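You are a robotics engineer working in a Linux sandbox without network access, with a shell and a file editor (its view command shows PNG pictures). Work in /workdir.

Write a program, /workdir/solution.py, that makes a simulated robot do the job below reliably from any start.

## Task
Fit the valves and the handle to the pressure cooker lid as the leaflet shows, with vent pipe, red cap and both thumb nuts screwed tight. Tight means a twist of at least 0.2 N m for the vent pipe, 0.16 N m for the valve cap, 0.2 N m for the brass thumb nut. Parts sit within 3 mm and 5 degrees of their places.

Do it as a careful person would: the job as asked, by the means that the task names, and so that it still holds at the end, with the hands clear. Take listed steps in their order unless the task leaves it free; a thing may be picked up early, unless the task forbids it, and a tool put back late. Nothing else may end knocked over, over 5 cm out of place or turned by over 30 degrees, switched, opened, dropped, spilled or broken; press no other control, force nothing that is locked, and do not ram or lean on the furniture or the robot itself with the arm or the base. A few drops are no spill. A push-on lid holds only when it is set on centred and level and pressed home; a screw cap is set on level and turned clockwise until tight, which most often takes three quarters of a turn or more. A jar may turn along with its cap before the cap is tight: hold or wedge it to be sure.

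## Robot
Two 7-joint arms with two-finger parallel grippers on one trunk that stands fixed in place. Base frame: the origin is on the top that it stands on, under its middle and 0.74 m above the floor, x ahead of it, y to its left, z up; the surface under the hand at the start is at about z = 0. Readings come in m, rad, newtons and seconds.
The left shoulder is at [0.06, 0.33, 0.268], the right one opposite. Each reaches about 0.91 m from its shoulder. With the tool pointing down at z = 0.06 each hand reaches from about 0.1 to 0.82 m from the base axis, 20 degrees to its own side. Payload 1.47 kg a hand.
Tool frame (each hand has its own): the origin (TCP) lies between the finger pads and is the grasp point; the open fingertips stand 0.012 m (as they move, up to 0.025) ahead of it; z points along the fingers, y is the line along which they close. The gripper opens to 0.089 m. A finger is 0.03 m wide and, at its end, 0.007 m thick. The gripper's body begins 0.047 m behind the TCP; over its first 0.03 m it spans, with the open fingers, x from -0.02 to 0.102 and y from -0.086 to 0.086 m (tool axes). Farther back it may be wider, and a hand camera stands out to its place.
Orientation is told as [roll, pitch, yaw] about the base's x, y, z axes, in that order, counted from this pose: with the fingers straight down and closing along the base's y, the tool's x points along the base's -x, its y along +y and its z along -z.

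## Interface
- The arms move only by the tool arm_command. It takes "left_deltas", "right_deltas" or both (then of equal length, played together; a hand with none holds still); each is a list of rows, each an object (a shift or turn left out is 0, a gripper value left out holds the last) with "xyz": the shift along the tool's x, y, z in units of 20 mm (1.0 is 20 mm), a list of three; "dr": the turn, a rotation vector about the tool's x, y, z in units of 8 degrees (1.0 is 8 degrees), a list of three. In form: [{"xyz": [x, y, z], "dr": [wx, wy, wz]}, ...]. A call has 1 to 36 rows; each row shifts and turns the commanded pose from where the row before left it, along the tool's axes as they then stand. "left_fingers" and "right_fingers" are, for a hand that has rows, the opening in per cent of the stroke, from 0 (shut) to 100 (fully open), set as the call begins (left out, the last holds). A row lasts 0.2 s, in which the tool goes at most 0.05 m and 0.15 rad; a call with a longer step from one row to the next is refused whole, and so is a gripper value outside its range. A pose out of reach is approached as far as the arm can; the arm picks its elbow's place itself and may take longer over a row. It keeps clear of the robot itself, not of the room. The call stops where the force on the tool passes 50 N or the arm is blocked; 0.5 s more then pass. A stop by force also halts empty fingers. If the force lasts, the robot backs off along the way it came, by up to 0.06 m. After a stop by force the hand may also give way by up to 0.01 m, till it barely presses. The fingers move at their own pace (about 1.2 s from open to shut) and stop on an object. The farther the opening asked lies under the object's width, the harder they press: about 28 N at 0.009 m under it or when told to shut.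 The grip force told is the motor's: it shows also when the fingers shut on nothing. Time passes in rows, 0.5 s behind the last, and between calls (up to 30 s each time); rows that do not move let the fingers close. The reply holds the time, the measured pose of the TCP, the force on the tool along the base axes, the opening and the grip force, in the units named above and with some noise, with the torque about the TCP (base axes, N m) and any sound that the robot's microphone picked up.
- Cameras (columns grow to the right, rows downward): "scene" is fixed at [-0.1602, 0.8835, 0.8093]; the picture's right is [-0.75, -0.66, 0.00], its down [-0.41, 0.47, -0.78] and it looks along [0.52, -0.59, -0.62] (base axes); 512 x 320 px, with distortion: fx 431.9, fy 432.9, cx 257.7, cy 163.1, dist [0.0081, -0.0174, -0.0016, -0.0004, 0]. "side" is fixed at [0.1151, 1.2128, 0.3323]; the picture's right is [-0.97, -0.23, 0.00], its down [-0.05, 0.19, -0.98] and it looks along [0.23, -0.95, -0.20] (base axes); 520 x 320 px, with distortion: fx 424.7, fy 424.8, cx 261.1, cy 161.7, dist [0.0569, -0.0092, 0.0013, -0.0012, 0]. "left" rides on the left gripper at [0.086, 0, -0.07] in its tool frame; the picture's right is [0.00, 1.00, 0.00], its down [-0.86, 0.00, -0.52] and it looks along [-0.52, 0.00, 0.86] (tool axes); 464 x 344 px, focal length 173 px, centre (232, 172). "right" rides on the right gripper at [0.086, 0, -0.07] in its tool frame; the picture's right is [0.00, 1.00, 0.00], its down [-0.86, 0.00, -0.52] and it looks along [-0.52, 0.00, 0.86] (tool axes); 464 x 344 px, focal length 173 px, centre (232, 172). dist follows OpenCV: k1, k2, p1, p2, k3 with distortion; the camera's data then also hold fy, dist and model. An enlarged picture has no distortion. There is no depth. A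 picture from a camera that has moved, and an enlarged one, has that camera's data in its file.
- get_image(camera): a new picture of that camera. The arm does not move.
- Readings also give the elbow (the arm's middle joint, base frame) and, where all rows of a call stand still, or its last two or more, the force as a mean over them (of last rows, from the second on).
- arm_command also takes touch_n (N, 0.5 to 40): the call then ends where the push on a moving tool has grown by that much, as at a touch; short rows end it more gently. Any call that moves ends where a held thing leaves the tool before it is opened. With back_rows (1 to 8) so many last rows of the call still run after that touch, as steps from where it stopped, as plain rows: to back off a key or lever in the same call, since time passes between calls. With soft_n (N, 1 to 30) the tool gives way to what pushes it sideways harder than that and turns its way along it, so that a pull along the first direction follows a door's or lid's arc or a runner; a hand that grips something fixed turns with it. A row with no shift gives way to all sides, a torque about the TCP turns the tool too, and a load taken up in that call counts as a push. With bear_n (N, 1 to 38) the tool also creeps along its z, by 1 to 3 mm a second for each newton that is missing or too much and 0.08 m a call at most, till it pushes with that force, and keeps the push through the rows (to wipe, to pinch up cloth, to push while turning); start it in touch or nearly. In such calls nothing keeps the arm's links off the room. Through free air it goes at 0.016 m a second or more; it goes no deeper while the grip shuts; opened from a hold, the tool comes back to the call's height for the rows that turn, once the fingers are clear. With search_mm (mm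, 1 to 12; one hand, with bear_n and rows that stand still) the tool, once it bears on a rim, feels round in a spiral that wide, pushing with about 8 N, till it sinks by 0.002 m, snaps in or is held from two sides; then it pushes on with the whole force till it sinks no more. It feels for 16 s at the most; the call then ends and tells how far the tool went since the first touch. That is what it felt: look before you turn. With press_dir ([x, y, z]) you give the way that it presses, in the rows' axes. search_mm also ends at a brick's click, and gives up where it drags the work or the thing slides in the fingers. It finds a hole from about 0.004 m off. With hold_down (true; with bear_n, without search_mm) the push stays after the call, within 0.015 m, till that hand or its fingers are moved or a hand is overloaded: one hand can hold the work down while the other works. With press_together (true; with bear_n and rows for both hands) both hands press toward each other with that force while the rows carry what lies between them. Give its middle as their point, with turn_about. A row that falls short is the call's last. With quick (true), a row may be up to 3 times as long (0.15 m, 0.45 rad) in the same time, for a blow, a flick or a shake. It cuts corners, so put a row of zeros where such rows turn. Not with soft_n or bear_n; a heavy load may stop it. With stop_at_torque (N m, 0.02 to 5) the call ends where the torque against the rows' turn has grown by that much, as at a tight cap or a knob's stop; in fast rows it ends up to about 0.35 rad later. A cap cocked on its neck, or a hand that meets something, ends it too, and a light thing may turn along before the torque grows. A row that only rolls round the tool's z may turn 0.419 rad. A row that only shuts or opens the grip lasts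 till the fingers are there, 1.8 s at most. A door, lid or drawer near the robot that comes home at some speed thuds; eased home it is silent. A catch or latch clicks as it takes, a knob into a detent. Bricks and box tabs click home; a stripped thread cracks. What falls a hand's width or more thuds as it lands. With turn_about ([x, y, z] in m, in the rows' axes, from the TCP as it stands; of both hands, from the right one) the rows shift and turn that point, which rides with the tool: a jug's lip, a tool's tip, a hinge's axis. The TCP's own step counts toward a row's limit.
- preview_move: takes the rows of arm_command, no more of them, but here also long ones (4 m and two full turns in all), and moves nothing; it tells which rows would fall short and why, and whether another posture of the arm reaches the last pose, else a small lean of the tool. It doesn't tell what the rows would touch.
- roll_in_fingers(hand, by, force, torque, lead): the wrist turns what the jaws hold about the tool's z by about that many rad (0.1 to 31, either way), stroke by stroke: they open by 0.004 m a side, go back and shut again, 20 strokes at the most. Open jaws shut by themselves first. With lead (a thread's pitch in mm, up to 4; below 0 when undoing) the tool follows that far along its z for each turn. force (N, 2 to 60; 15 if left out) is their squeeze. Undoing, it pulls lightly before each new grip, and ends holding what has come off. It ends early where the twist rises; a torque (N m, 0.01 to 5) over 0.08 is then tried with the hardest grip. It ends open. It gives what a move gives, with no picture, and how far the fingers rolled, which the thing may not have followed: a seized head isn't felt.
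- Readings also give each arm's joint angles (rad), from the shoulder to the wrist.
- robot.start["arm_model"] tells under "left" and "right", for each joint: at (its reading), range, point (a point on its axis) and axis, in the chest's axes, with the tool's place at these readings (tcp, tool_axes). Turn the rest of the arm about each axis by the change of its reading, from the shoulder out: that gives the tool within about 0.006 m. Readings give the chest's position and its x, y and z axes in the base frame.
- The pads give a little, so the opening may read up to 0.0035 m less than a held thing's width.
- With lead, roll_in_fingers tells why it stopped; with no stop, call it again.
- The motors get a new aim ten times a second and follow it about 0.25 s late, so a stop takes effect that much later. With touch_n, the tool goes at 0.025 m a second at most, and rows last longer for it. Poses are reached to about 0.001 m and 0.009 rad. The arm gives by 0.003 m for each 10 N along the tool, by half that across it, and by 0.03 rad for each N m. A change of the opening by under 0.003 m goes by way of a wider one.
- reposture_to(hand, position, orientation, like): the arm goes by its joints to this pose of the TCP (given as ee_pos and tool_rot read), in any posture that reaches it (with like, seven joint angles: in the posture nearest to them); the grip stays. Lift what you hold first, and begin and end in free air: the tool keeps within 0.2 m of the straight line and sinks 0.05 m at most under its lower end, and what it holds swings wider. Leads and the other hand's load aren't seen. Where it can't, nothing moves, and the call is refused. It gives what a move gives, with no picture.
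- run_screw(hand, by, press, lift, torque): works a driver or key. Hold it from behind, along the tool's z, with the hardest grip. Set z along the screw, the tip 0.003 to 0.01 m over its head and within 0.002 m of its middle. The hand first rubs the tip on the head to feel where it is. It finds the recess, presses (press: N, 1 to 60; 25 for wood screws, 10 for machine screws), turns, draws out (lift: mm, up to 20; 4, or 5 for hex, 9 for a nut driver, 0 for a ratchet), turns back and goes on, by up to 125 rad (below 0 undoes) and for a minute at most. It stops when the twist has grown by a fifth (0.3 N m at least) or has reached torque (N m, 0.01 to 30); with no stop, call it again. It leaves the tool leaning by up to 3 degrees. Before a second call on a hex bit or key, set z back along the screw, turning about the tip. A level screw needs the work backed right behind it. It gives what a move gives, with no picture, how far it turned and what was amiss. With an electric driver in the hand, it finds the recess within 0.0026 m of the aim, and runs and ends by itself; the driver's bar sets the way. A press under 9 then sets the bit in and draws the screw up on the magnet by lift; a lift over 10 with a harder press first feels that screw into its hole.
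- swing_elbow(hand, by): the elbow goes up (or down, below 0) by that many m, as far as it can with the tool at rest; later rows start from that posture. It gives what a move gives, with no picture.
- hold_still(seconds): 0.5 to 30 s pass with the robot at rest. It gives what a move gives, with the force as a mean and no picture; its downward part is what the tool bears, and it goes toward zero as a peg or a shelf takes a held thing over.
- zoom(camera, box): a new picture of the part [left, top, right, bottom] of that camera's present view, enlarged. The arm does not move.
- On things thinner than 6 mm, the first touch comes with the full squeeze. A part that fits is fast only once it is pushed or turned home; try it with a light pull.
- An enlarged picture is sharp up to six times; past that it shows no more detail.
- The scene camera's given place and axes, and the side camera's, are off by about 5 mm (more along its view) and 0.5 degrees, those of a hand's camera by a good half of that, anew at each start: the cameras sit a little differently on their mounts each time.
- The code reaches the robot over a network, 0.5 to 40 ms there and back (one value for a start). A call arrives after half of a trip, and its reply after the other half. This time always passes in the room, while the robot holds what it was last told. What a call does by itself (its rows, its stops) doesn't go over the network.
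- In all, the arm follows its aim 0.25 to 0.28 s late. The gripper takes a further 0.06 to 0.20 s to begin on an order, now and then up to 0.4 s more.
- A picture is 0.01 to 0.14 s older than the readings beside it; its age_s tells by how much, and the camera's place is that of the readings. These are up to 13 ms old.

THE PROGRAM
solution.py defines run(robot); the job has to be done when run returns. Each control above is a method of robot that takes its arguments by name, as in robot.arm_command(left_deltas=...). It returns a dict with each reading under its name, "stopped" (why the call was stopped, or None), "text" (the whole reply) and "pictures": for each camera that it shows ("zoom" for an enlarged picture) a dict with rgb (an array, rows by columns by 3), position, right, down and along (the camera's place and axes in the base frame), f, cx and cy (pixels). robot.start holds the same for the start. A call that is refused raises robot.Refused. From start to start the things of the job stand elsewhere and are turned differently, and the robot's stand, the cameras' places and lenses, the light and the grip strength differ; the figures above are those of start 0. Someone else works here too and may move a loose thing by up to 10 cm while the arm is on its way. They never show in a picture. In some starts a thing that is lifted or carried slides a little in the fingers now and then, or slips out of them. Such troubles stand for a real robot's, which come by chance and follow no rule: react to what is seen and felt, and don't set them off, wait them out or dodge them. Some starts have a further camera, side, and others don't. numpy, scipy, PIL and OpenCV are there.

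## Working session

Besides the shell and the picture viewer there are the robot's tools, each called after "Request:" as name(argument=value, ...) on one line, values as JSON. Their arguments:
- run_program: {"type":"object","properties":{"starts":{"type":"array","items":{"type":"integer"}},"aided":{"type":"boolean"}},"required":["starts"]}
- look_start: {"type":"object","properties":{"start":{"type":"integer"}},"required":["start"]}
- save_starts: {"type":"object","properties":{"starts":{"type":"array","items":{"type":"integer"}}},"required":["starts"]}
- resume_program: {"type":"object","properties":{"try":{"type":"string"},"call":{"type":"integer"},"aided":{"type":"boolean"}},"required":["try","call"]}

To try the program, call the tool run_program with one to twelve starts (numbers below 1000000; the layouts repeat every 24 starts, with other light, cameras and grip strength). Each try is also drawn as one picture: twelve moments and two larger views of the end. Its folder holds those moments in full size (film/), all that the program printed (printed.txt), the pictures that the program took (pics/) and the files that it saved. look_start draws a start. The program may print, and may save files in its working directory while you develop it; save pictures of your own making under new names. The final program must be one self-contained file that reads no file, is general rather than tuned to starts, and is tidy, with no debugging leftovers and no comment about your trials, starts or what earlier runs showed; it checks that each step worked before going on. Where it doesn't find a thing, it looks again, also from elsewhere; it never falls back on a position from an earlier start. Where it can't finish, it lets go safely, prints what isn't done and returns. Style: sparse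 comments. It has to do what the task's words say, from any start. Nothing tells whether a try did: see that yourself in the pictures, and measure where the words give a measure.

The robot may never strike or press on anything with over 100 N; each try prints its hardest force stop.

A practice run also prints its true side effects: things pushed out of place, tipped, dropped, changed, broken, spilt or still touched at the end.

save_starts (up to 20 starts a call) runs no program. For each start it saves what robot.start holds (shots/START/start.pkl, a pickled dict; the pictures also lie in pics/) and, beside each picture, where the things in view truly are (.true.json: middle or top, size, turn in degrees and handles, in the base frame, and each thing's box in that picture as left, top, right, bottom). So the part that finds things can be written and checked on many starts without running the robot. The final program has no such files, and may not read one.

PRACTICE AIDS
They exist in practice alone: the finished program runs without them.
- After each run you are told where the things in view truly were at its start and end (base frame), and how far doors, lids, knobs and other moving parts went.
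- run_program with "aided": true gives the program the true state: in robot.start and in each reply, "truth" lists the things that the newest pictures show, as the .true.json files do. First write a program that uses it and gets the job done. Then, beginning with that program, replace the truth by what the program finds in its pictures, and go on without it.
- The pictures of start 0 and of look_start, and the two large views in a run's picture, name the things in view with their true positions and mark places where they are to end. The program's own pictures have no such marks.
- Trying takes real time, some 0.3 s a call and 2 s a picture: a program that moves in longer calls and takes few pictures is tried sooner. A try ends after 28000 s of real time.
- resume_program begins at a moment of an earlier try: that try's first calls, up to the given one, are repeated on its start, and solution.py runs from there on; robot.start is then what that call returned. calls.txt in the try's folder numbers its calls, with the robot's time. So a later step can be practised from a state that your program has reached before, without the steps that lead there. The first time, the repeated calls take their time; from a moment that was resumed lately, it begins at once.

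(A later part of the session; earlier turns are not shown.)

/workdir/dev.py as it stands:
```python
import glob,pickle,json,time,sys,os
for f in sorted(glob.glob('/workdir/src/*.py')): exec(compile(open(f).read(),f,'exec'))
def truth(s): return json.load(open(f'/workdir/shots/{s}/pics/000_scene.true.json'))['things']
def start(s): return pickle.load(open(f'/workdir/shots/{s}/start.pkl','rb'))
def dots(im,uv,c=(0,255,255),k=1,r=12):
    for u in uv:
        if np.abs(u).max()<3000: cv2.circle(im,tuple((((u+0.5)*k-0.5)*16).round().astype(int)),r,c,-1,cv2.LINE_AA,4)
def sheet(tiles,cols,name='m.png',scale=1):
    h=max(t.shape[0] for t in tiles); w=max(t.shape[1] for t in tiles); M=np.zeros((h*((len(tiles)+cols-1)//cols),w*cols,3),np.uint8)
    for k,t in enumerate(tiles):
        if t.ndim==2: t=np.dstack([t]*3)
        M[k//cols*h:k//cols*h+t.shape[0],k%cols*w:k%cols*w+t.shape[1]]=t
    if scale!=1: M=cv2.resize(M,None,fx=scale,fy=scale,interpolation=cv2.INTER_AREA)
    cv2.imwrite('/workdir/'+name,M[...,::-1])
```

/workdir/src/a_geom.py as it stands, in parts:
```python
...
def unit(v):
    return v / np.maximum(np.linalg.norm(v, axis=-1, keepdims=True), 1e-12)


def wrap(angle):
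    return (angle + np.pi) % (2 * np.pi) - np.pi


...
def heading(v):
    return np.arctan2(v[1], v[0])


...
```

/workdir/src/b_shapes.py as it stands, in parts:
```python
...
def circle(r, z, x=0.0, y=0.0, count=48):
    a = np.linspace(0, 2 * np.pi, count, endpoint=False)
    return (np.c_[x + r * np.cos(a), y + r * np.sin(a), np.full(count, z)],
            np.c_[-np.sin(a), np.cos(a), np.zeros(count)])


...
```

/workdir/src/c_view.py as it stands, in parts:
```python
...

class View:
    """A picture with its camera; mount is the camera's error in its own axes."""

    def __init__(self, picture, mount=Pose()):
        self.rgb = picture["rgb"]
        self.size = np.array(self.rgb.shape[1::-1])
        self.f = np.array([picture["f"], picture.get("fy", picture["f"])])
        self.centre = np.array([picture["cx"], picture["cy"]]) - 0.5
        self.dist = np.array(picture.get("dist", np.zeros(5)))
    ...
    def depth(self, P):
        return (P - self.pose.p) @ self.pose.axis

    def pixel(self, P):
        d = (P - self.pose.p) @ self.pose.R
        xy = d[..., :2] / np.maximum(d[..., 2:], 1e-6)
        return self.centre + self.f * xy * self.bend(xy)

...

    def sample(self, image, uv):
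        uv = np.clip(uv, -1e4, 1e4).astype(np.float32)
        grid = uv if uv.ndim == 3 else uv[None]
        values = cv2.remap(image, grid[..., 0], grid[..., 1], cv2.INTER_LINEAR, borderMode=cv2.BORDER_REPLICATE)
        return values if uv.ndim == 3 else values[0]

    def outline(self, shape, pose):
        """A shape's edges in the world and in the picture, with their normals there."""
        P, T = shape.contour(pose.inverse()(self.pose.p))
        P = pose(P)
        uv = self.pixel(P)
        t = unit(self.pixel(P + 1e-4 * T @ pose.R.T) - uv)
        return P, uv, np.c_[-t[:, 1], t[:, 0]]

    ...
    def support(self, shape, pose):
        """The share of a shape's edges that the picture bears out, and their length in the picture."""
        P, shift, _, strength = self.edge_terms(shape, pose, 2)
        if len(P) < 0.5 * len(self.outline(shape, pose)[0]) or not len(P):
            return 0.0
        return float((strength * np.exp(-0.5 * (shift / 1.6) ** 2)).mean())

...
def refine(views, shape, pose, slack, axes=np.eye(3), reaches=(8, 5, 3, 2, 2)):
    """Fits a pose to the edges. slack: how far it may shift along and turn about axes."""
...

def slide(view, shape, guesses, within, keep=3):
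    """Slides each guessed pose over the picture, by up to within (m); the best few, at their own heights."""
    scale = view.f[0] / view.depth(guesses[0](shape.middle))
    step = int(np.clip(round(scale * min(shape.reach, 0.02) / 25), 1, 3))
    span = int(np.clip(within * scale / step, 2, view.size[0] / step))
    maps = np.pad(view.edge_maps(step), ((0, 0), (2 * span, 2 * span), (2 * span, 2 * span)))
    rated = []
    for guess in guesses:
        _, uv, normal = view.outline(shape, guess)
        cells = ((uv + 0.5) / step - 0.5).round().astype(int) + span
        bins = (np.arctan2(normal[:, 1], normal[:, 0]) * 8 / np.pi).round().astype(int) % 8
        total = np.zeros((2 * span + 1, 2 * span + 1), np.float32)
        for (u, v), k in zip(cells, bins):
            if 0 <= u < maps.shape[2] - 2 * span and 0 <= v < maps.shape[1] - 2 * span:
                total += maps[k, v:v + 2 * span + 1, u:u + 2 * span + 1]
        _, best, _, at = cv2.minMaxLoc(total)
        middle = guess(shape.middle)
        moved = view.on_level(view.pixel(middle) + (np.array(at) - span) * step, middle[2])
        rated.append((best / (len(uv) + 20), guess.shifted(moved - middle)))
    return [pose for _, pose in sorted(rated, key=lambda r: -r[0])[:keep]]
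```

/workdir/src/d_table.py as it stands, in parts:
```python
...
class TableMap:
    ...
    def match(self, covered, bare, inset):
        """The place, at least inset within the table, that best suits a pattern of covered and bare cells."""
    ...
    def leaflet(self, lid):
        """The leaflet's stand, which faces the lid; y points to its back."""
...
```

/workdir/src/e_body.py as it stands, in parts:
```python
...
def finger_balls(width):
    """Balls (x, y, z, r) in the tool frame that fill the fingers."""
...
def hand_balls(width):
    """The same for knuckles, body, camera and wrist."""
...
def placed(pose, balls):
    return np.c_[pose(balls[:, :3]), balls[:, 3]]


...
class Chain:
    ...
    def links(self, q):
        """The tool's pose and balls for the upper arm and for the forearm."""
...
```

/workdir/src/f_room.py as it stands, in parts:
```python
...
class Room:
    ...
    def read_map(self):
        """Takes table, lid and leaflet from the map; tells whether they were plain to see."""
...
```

View /workdir/m.png

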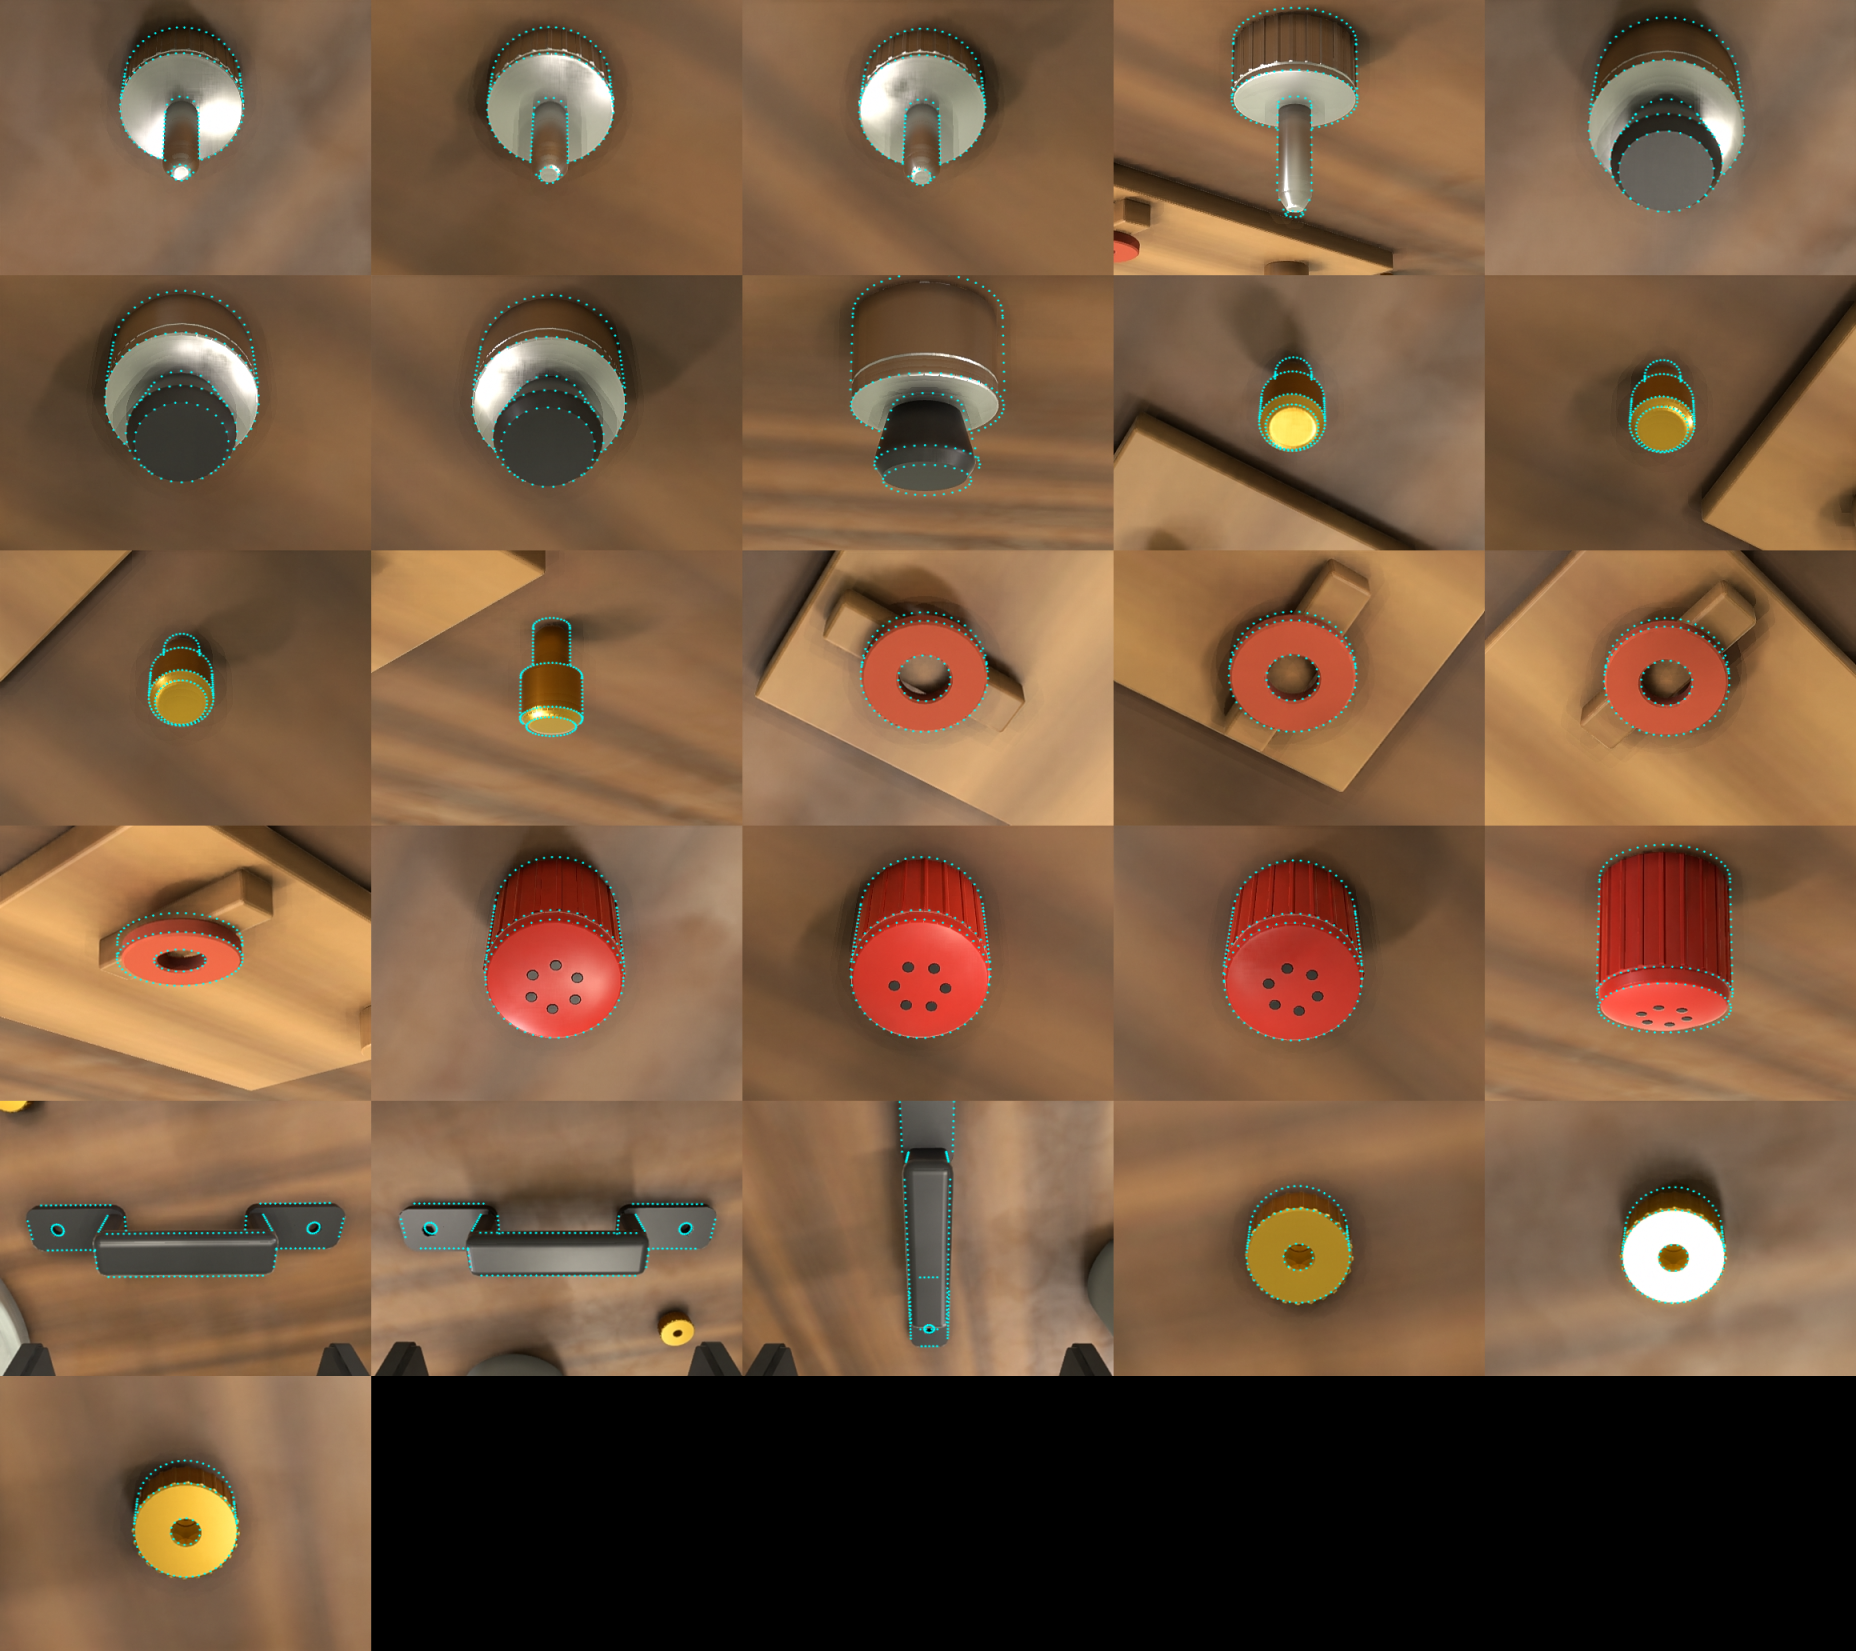

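```bash
cd /workdir; cat > t.py <<'EOF'
exec(open('dev.py').read())
s=start(2)
print([k for k in s])
print(s['text'][:1500])
r=pickle.load(open('runs/007_start2/close2.pkl','rb'))
tiles=[]
for tag,h,p,R,pic in r:
    if tag in ('stub','seat','studA','lid'): tiles.append(pic['rgb'])
sheet(tiles,4,scale=0.8)
EOF
python3 t.py; head -30 runs/007_start2/calls.txt; cat start0/pics/000_right.json | head -c 1200
```

```text
['stopped', 'text', 't', 'left_ee_pos', 'left_tool_rot', 'left_contact_force', 'left_moment', 'left_gripper_width', 'left_finger_force', 'left_joint angles', 'left_elbow', 'right_ee_pos', 'right_tool_rot', 'right_contact_force', 'right_moment', 'right_gripper_width', 'right_finger_force', 'right_joint angles', 'right_elbow', 'chest position', 'chest axes', 'pictures', 'arm_model']
t: 0.0
left_ee_pos: [0.3892, -0.0445, 0.3358]
left_tool_rot: [0.0, 0.0, 0.002]
left_contact_force: [0.3, 0.1, 0.2]
left_moment: [0.01, -0.02, 0.0]
left_gripper_width: 0.0888
left_finger_force: 0.1
left_joint angles: [0.747, 0.068, 0.108, 1.651, -0.007, 1.422, -2.285]
left_elbow: [0.1097, 0.279, 0.5593]
right_ee_pos: [0.36, -0.5302, 0.3414]
right_tool_rot: [0.0, 0.0, 0.0]
right_contact_force: [0.2, 0.2, -0.8]
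right_moment: [-0.04, 0.04, 0.0]
right_gripper_width: 0.0891
right_finger_force: 0.0
right_joint angles: [-0.932, -0.417, 0.271, 2.105, 0.11, 1.44, 2.443]
right_elbow: [0.0286, -0.2629, 0.5559]
chest position: [-0.0, 0.0001, 0.2678]
chest axes: [[1.0, 0.0002, 0.0], [-0.0002, 1.0, 0.0], [0.0, 0.0, 1.0]]
1 1.6 s reposture_to
2 2.6 s hold_still
3 5.8 s reposture_to
4 6.8 s hold_still
5 6.8 s zoom
6 9.3 s reposture_to
7 10.3 s hold_still
8 10.3 s zoom
9 14.8 s reposture_to
10 15.9 s hold_still
11 15.9 s zoom
12 17.4 s reposture_to
13 18.4 s hold_still
14 19.2 s reposture_to
15 20.3 s hold_still
16 20.3 s zoom
17 22.0 s reposture_to
18 23.0 s hold_still
19 25.6 s reposture_to
20 26.6 s hold_still
21 26.6 s zoom
22 29.1 s reposture_to
23 30.1 s hold_still
24 30.1 s zoom
25 34.6 s reposture_to
26 35.7 s hold_still
27 35.7 s zoom
28 39.6 s reposture_to
29 40.6 s hold_still
30 41.5 s reposture_to
{"position": [0.3757, 0.029, 0.3981], "right": [0.0011, 1.0, 0.0021], "down": [0.8563, -0.0021, 0.5165], "along": [0.5166, 0.0012, -0.8563], "f": 172.8, "cx": 232.0, "cy": 172.0, "age_s": 0.025}
```

View /workdir/m.png

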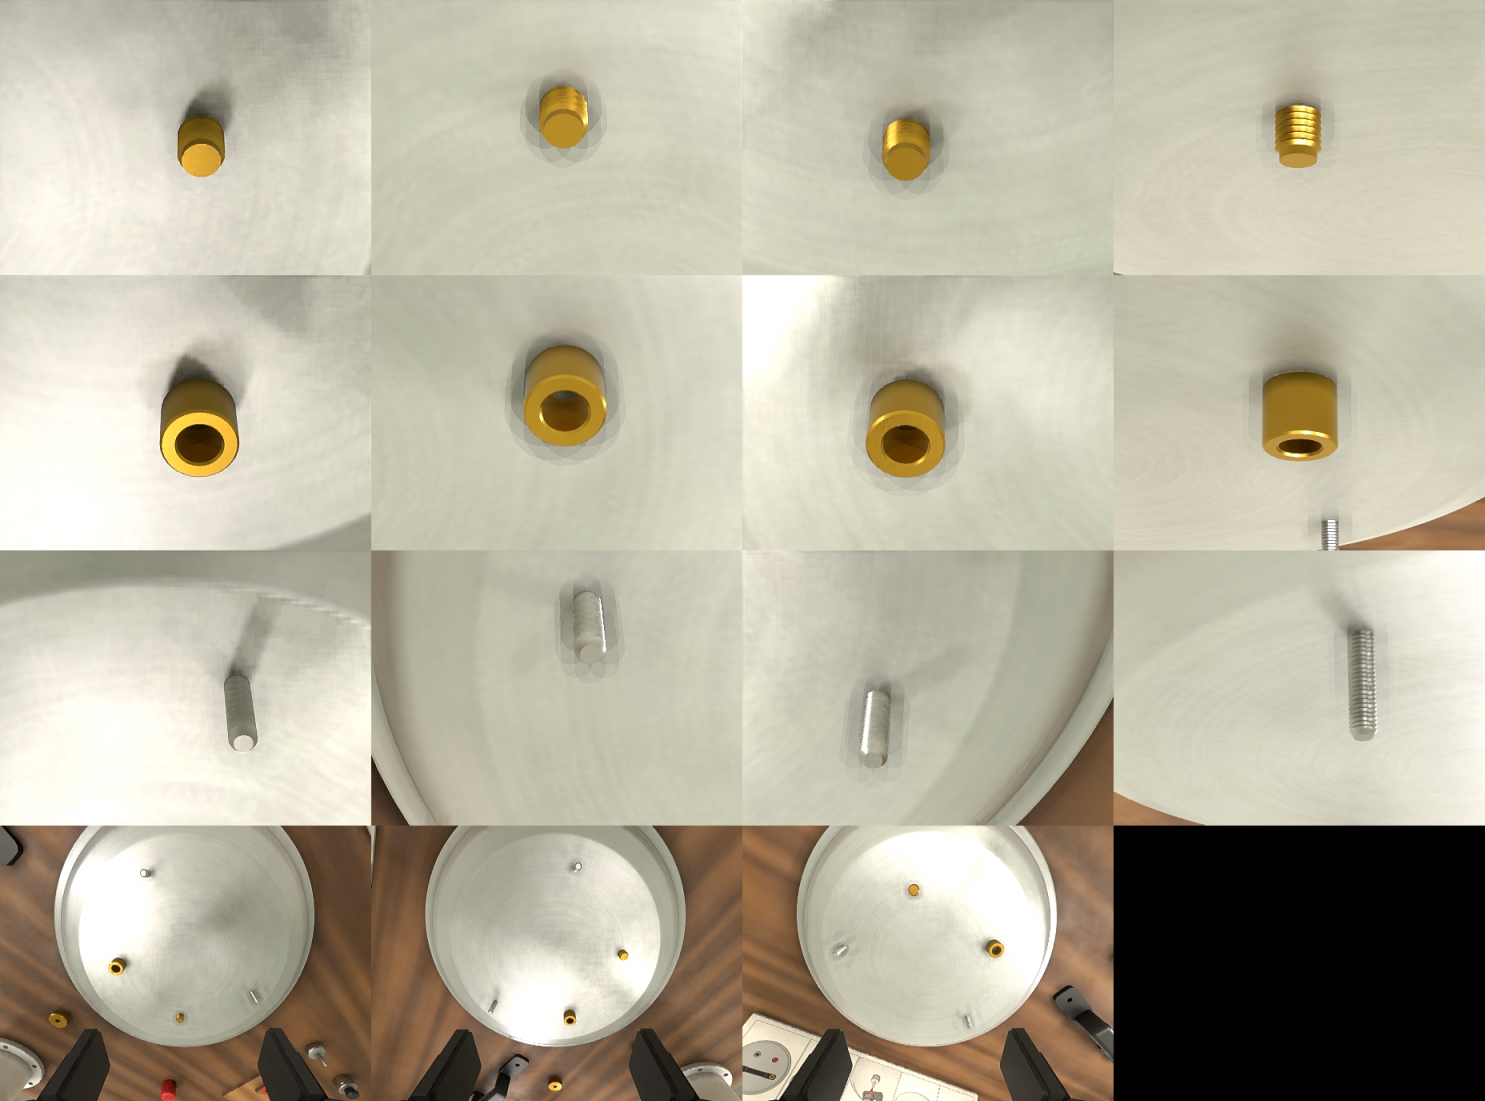

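```bash
cd /workdir; cat > build.py <<'EOF'
"""build.py [final] [extra files]: concatenates src/*.py (+ dev hooks unless final) into solution.py"""
import glob,sys,re
final='final' in sys.argv
text=''.join(open(f).read() for f in sorted(glob.glob('/workdir/src/*.py')))
if final:
    text='\n'.join(l for l in text.split('\n') if not re.match(r'\s*(note|trace)\(',l))
else:
    text+=open('/workdir/hooks.py').read()
    for f in sys.argv[1:]: text+=open('/workdir/'+f).read()
compile(text,'solution.py','exec')
open('/workdir/solution.py','w').write(text)
print(len(text.split('\n')),'lines')
EOF
cat > hooks.py <<'EOF'


# ---- dev hooks
import pickle, time, traceback
DEV = {"n": 0, "shots": 0, "t0": time.time(), "verbose": True}
np.set_printoptions(suppress=True, precision=2, linewidth=170)


def note(arm, control, arguments, reply):
    DEV["n"] += 1
    r, s = arm.readings, arm.side
    if control in ("zoom", "get_image"):
        return
    extra = {k: v for k, v in arguments.items() if not k.endswith("deltas") and k not in ("hand", "position", "orientation", "like", "seconds")}
    if DEV["verbose"] and (control not in ("reposture_to", "hold_still") or reply["stopped"]):
        rest = [l for l in reply["text"].split("\n") if not l.startswith(("left_", "right_", "t:", "chest"))]
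        print(f"   [{DEV['n']}] t={r['t']:.0f} {s[0]} {control} {extra} p={arm.pose.p*1000} w={arm.width*1000:.1f} F={r[s+'_contact_force']} M={r[s+'_moment']}", *rest)


def trace(tag, view=None, *items, **values):
    text = " ".join(f"{k}={np.round(v, 2) if not isinstance(v, str) else v}" for k, v in values.items())
    print(f" [{DEV['n']}] {tag} {text}")
    if view is not None:
        im = view.rgb.copy()
        im[view.blind > 0] //= 2
        for shape, pose in items:
            for u in view.outline(shape, pose)[1]:
                if np.abs(u).max() < 3000:
                    cv2.circle(im, tuple((u * 16).round().astype(int)), 10, (0, 255, 255), -1, cv2.LINE_AA, 4)
        cv2.putText(im, f"{DEV['n']} {tag}", (4, 16), 0, 0.55, (255, 255, 0), 1)
        cv2.imwrite(f"fit_{DEV['n']:04d}_{DEV['shots']:03d}.jpg", im[..., ::-1])
        DEV["shots"] += 1
EOF
python3 - <<'EOF'
import re
p='/workdir/dev.py'
s=open(p).read()
s=s.replace("def truth(s)","def note(*a,**k): pass\ndef trace(*a,**k): pass\nnp.set_printoptions(suppress=True, precision=3, linewidth=170)\ndef truth(s)",1)
open(p,'w').write(s)
p='/workdir/src/c_view.py'
s=open(p).read()
s=s.replace('''    def sample(self, image, uv):''','''    def cover(self, balls):
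        """A mask of the pixels that balls hide."""
        mask = np.zeros_like(self.blind)
        balls = balls[self.depth(balls[:, :3]) > 1.1 * balls[:, 3]]
        ray = balls[:, :3] - self.pose.p
        u = unit(np.cross(ray, self.pose.R[:, 0] + 0.01))
        v = unit(np.cross(ray, u))
        ring = circle(1.08, 0, count=10)[0]
        rims = balls[:, None, :3] + balls[:, None, 3:] * (ring[:, :1] * u[:, None] + ring[:, 1:2] * v[:, None])
        for rim in np.clip(self.pixel(rims), -1e4, 1e4):
            cv2.fillConvexPoly(mask, rim.round().astype(np.int32), 1)
        return mask

    def sample(self, image, uv):''')
s=s.replace('''def slide(view''','''def locate(view, shape, pose, within):
    """Looks for a shape near a pose, resting in the same way; also tells how well it fits."""
    pose = refine([view], shape, slide(view, shape, [pose], within, 1)[0], RESTING)
    return pose, view.support(shape, pose)


def slide(view''')
s=s.replace('''class View:''','''RESTING = np.array([5 * MM, 5 * MM, 0, 0, 0, 0.1])


class View:''')
open(p,'w').write(s)
EOF
cat > t.py <<'EOF'
exec(open('dev.py').read())
# table map test + blind masks
tiles=[]
for s in range(24):
    st=start(s); room=Room(); t0=time.time()
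    T={t['name']:t for t in truth(s)}
    arms=[Arm(None,h,room,dict(st)) for h in ('left','right')]
    balls=np.vstack([a.balls() for a in arms]+[a.chain.column for a in arms]+[MAST])
    for cam in ('scene','left','right'):
        v=View(st['pictures'][cam]); room.map.add(v)
        if s in (0,2,6) :
            b=balls
            if cam!='scene':
                a=arms[cam=='right']; o=arms[cam!='right']
                b=np.vstack([o.balls(),o.chain.column,a.chain.column,MAST,placed(a.pose,finger_balls(0.089)),placed(a.pose,hand_balls(0.089)[10:]),*a.chain.links(a.q)[1:]])
            m=v.cover(b); im=v.rgb.copy(); im[m>0,1]=im[m>0,1]//2+100; tiles.append(im)
    ok=room.read_map()
    print(s,ok,np.round((room.lid.p-T['cooker lid']['centre'])[:2]*1000),np.round((room.leaflet.p-T['leaflet']['centre'])[:2]*1000),round(np.degrees(wrap(heading(room.leaflet.R[:,0])-np.radians(T['leaflet']['yaw'])))),room.half*2,round(time.time()-t0,1))
sheet(tiles,3)
EOF
python3 t.py
```

```text
0 True [7. 1.] [ 7. -4.] 0 [1.296 0.869] 2.1
1 True [-3.  1.] [-2.  2.] 1 [0.866 1.305] 2.0
2 True [-3.  1.] [-1.  1.] 0 [0.866 1.283] 2.6
3 True [ 0. -1.] [ 16. -18.] 3 [0.87  1.199] 2.2
4 True [-25.   1.] [-7.  3.] 1 [0.898 1.333] 2.6
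5 True [ 4. -2.] [8. 1.] 0 [1.312 0.873] 2.3
6 True [-12.   4.] [-7.  8.] 1 [0.87  1.294] 2.2
7 True [2. 1.] [1. 1.] 0 [0.869 1.055] 2.2
8 True [-21.   5.] [-6.  3.] -1 [0.866 1.305] 1.9
9 True [-11.   8.] [-2.  8.] 2 [0.882 1.333] 2.2
10 True [-4.  1.] [-2.  3.] -1 [0.866 1.322] 2.1
11 True [-3.  8.] [-2. 10.] 3 [0.884 1.308] 2.2
12 True [-4.  5.] [1. 7.] 0 [0.871 1.305] 2.4
13 True [-2.  4.] [ 4. -2.] 1 [0.873 1.277] 2.5
14 True [0. 3.] [-2. 14.] 1 [0.87  1.206] 2.4
15 True [ 7. -8.] [ 5. -4.] 1 [0.872 1.256] 2.3
16 True [ 1. -2.] [6. 1.] 1 [0.875 1.255] 2.2
17 True [-16.   2.] [ 5. -3.] 0 [0.862 1.321] 2.6
18 True [-9.  6.] [-6.  7.] 1 [0.877 1.326] 2.6
19 True [ 3. -2.] [ 4. -1.] -1 [0.878 1.292] 2.1
20 True [-6. -3.] [1. 1.] 1 [1.3   0.865] 2.0
21 True [-18.   7.] [-1.  8.] 1 [0.875 1.313] 3.0
22 True [-5. -9.] [  5. -18.] -4 [1.33  0.875] 2.2
23 True [-7.  4.] [3. 6.] 0 [0.873 1.312] 2.9
```

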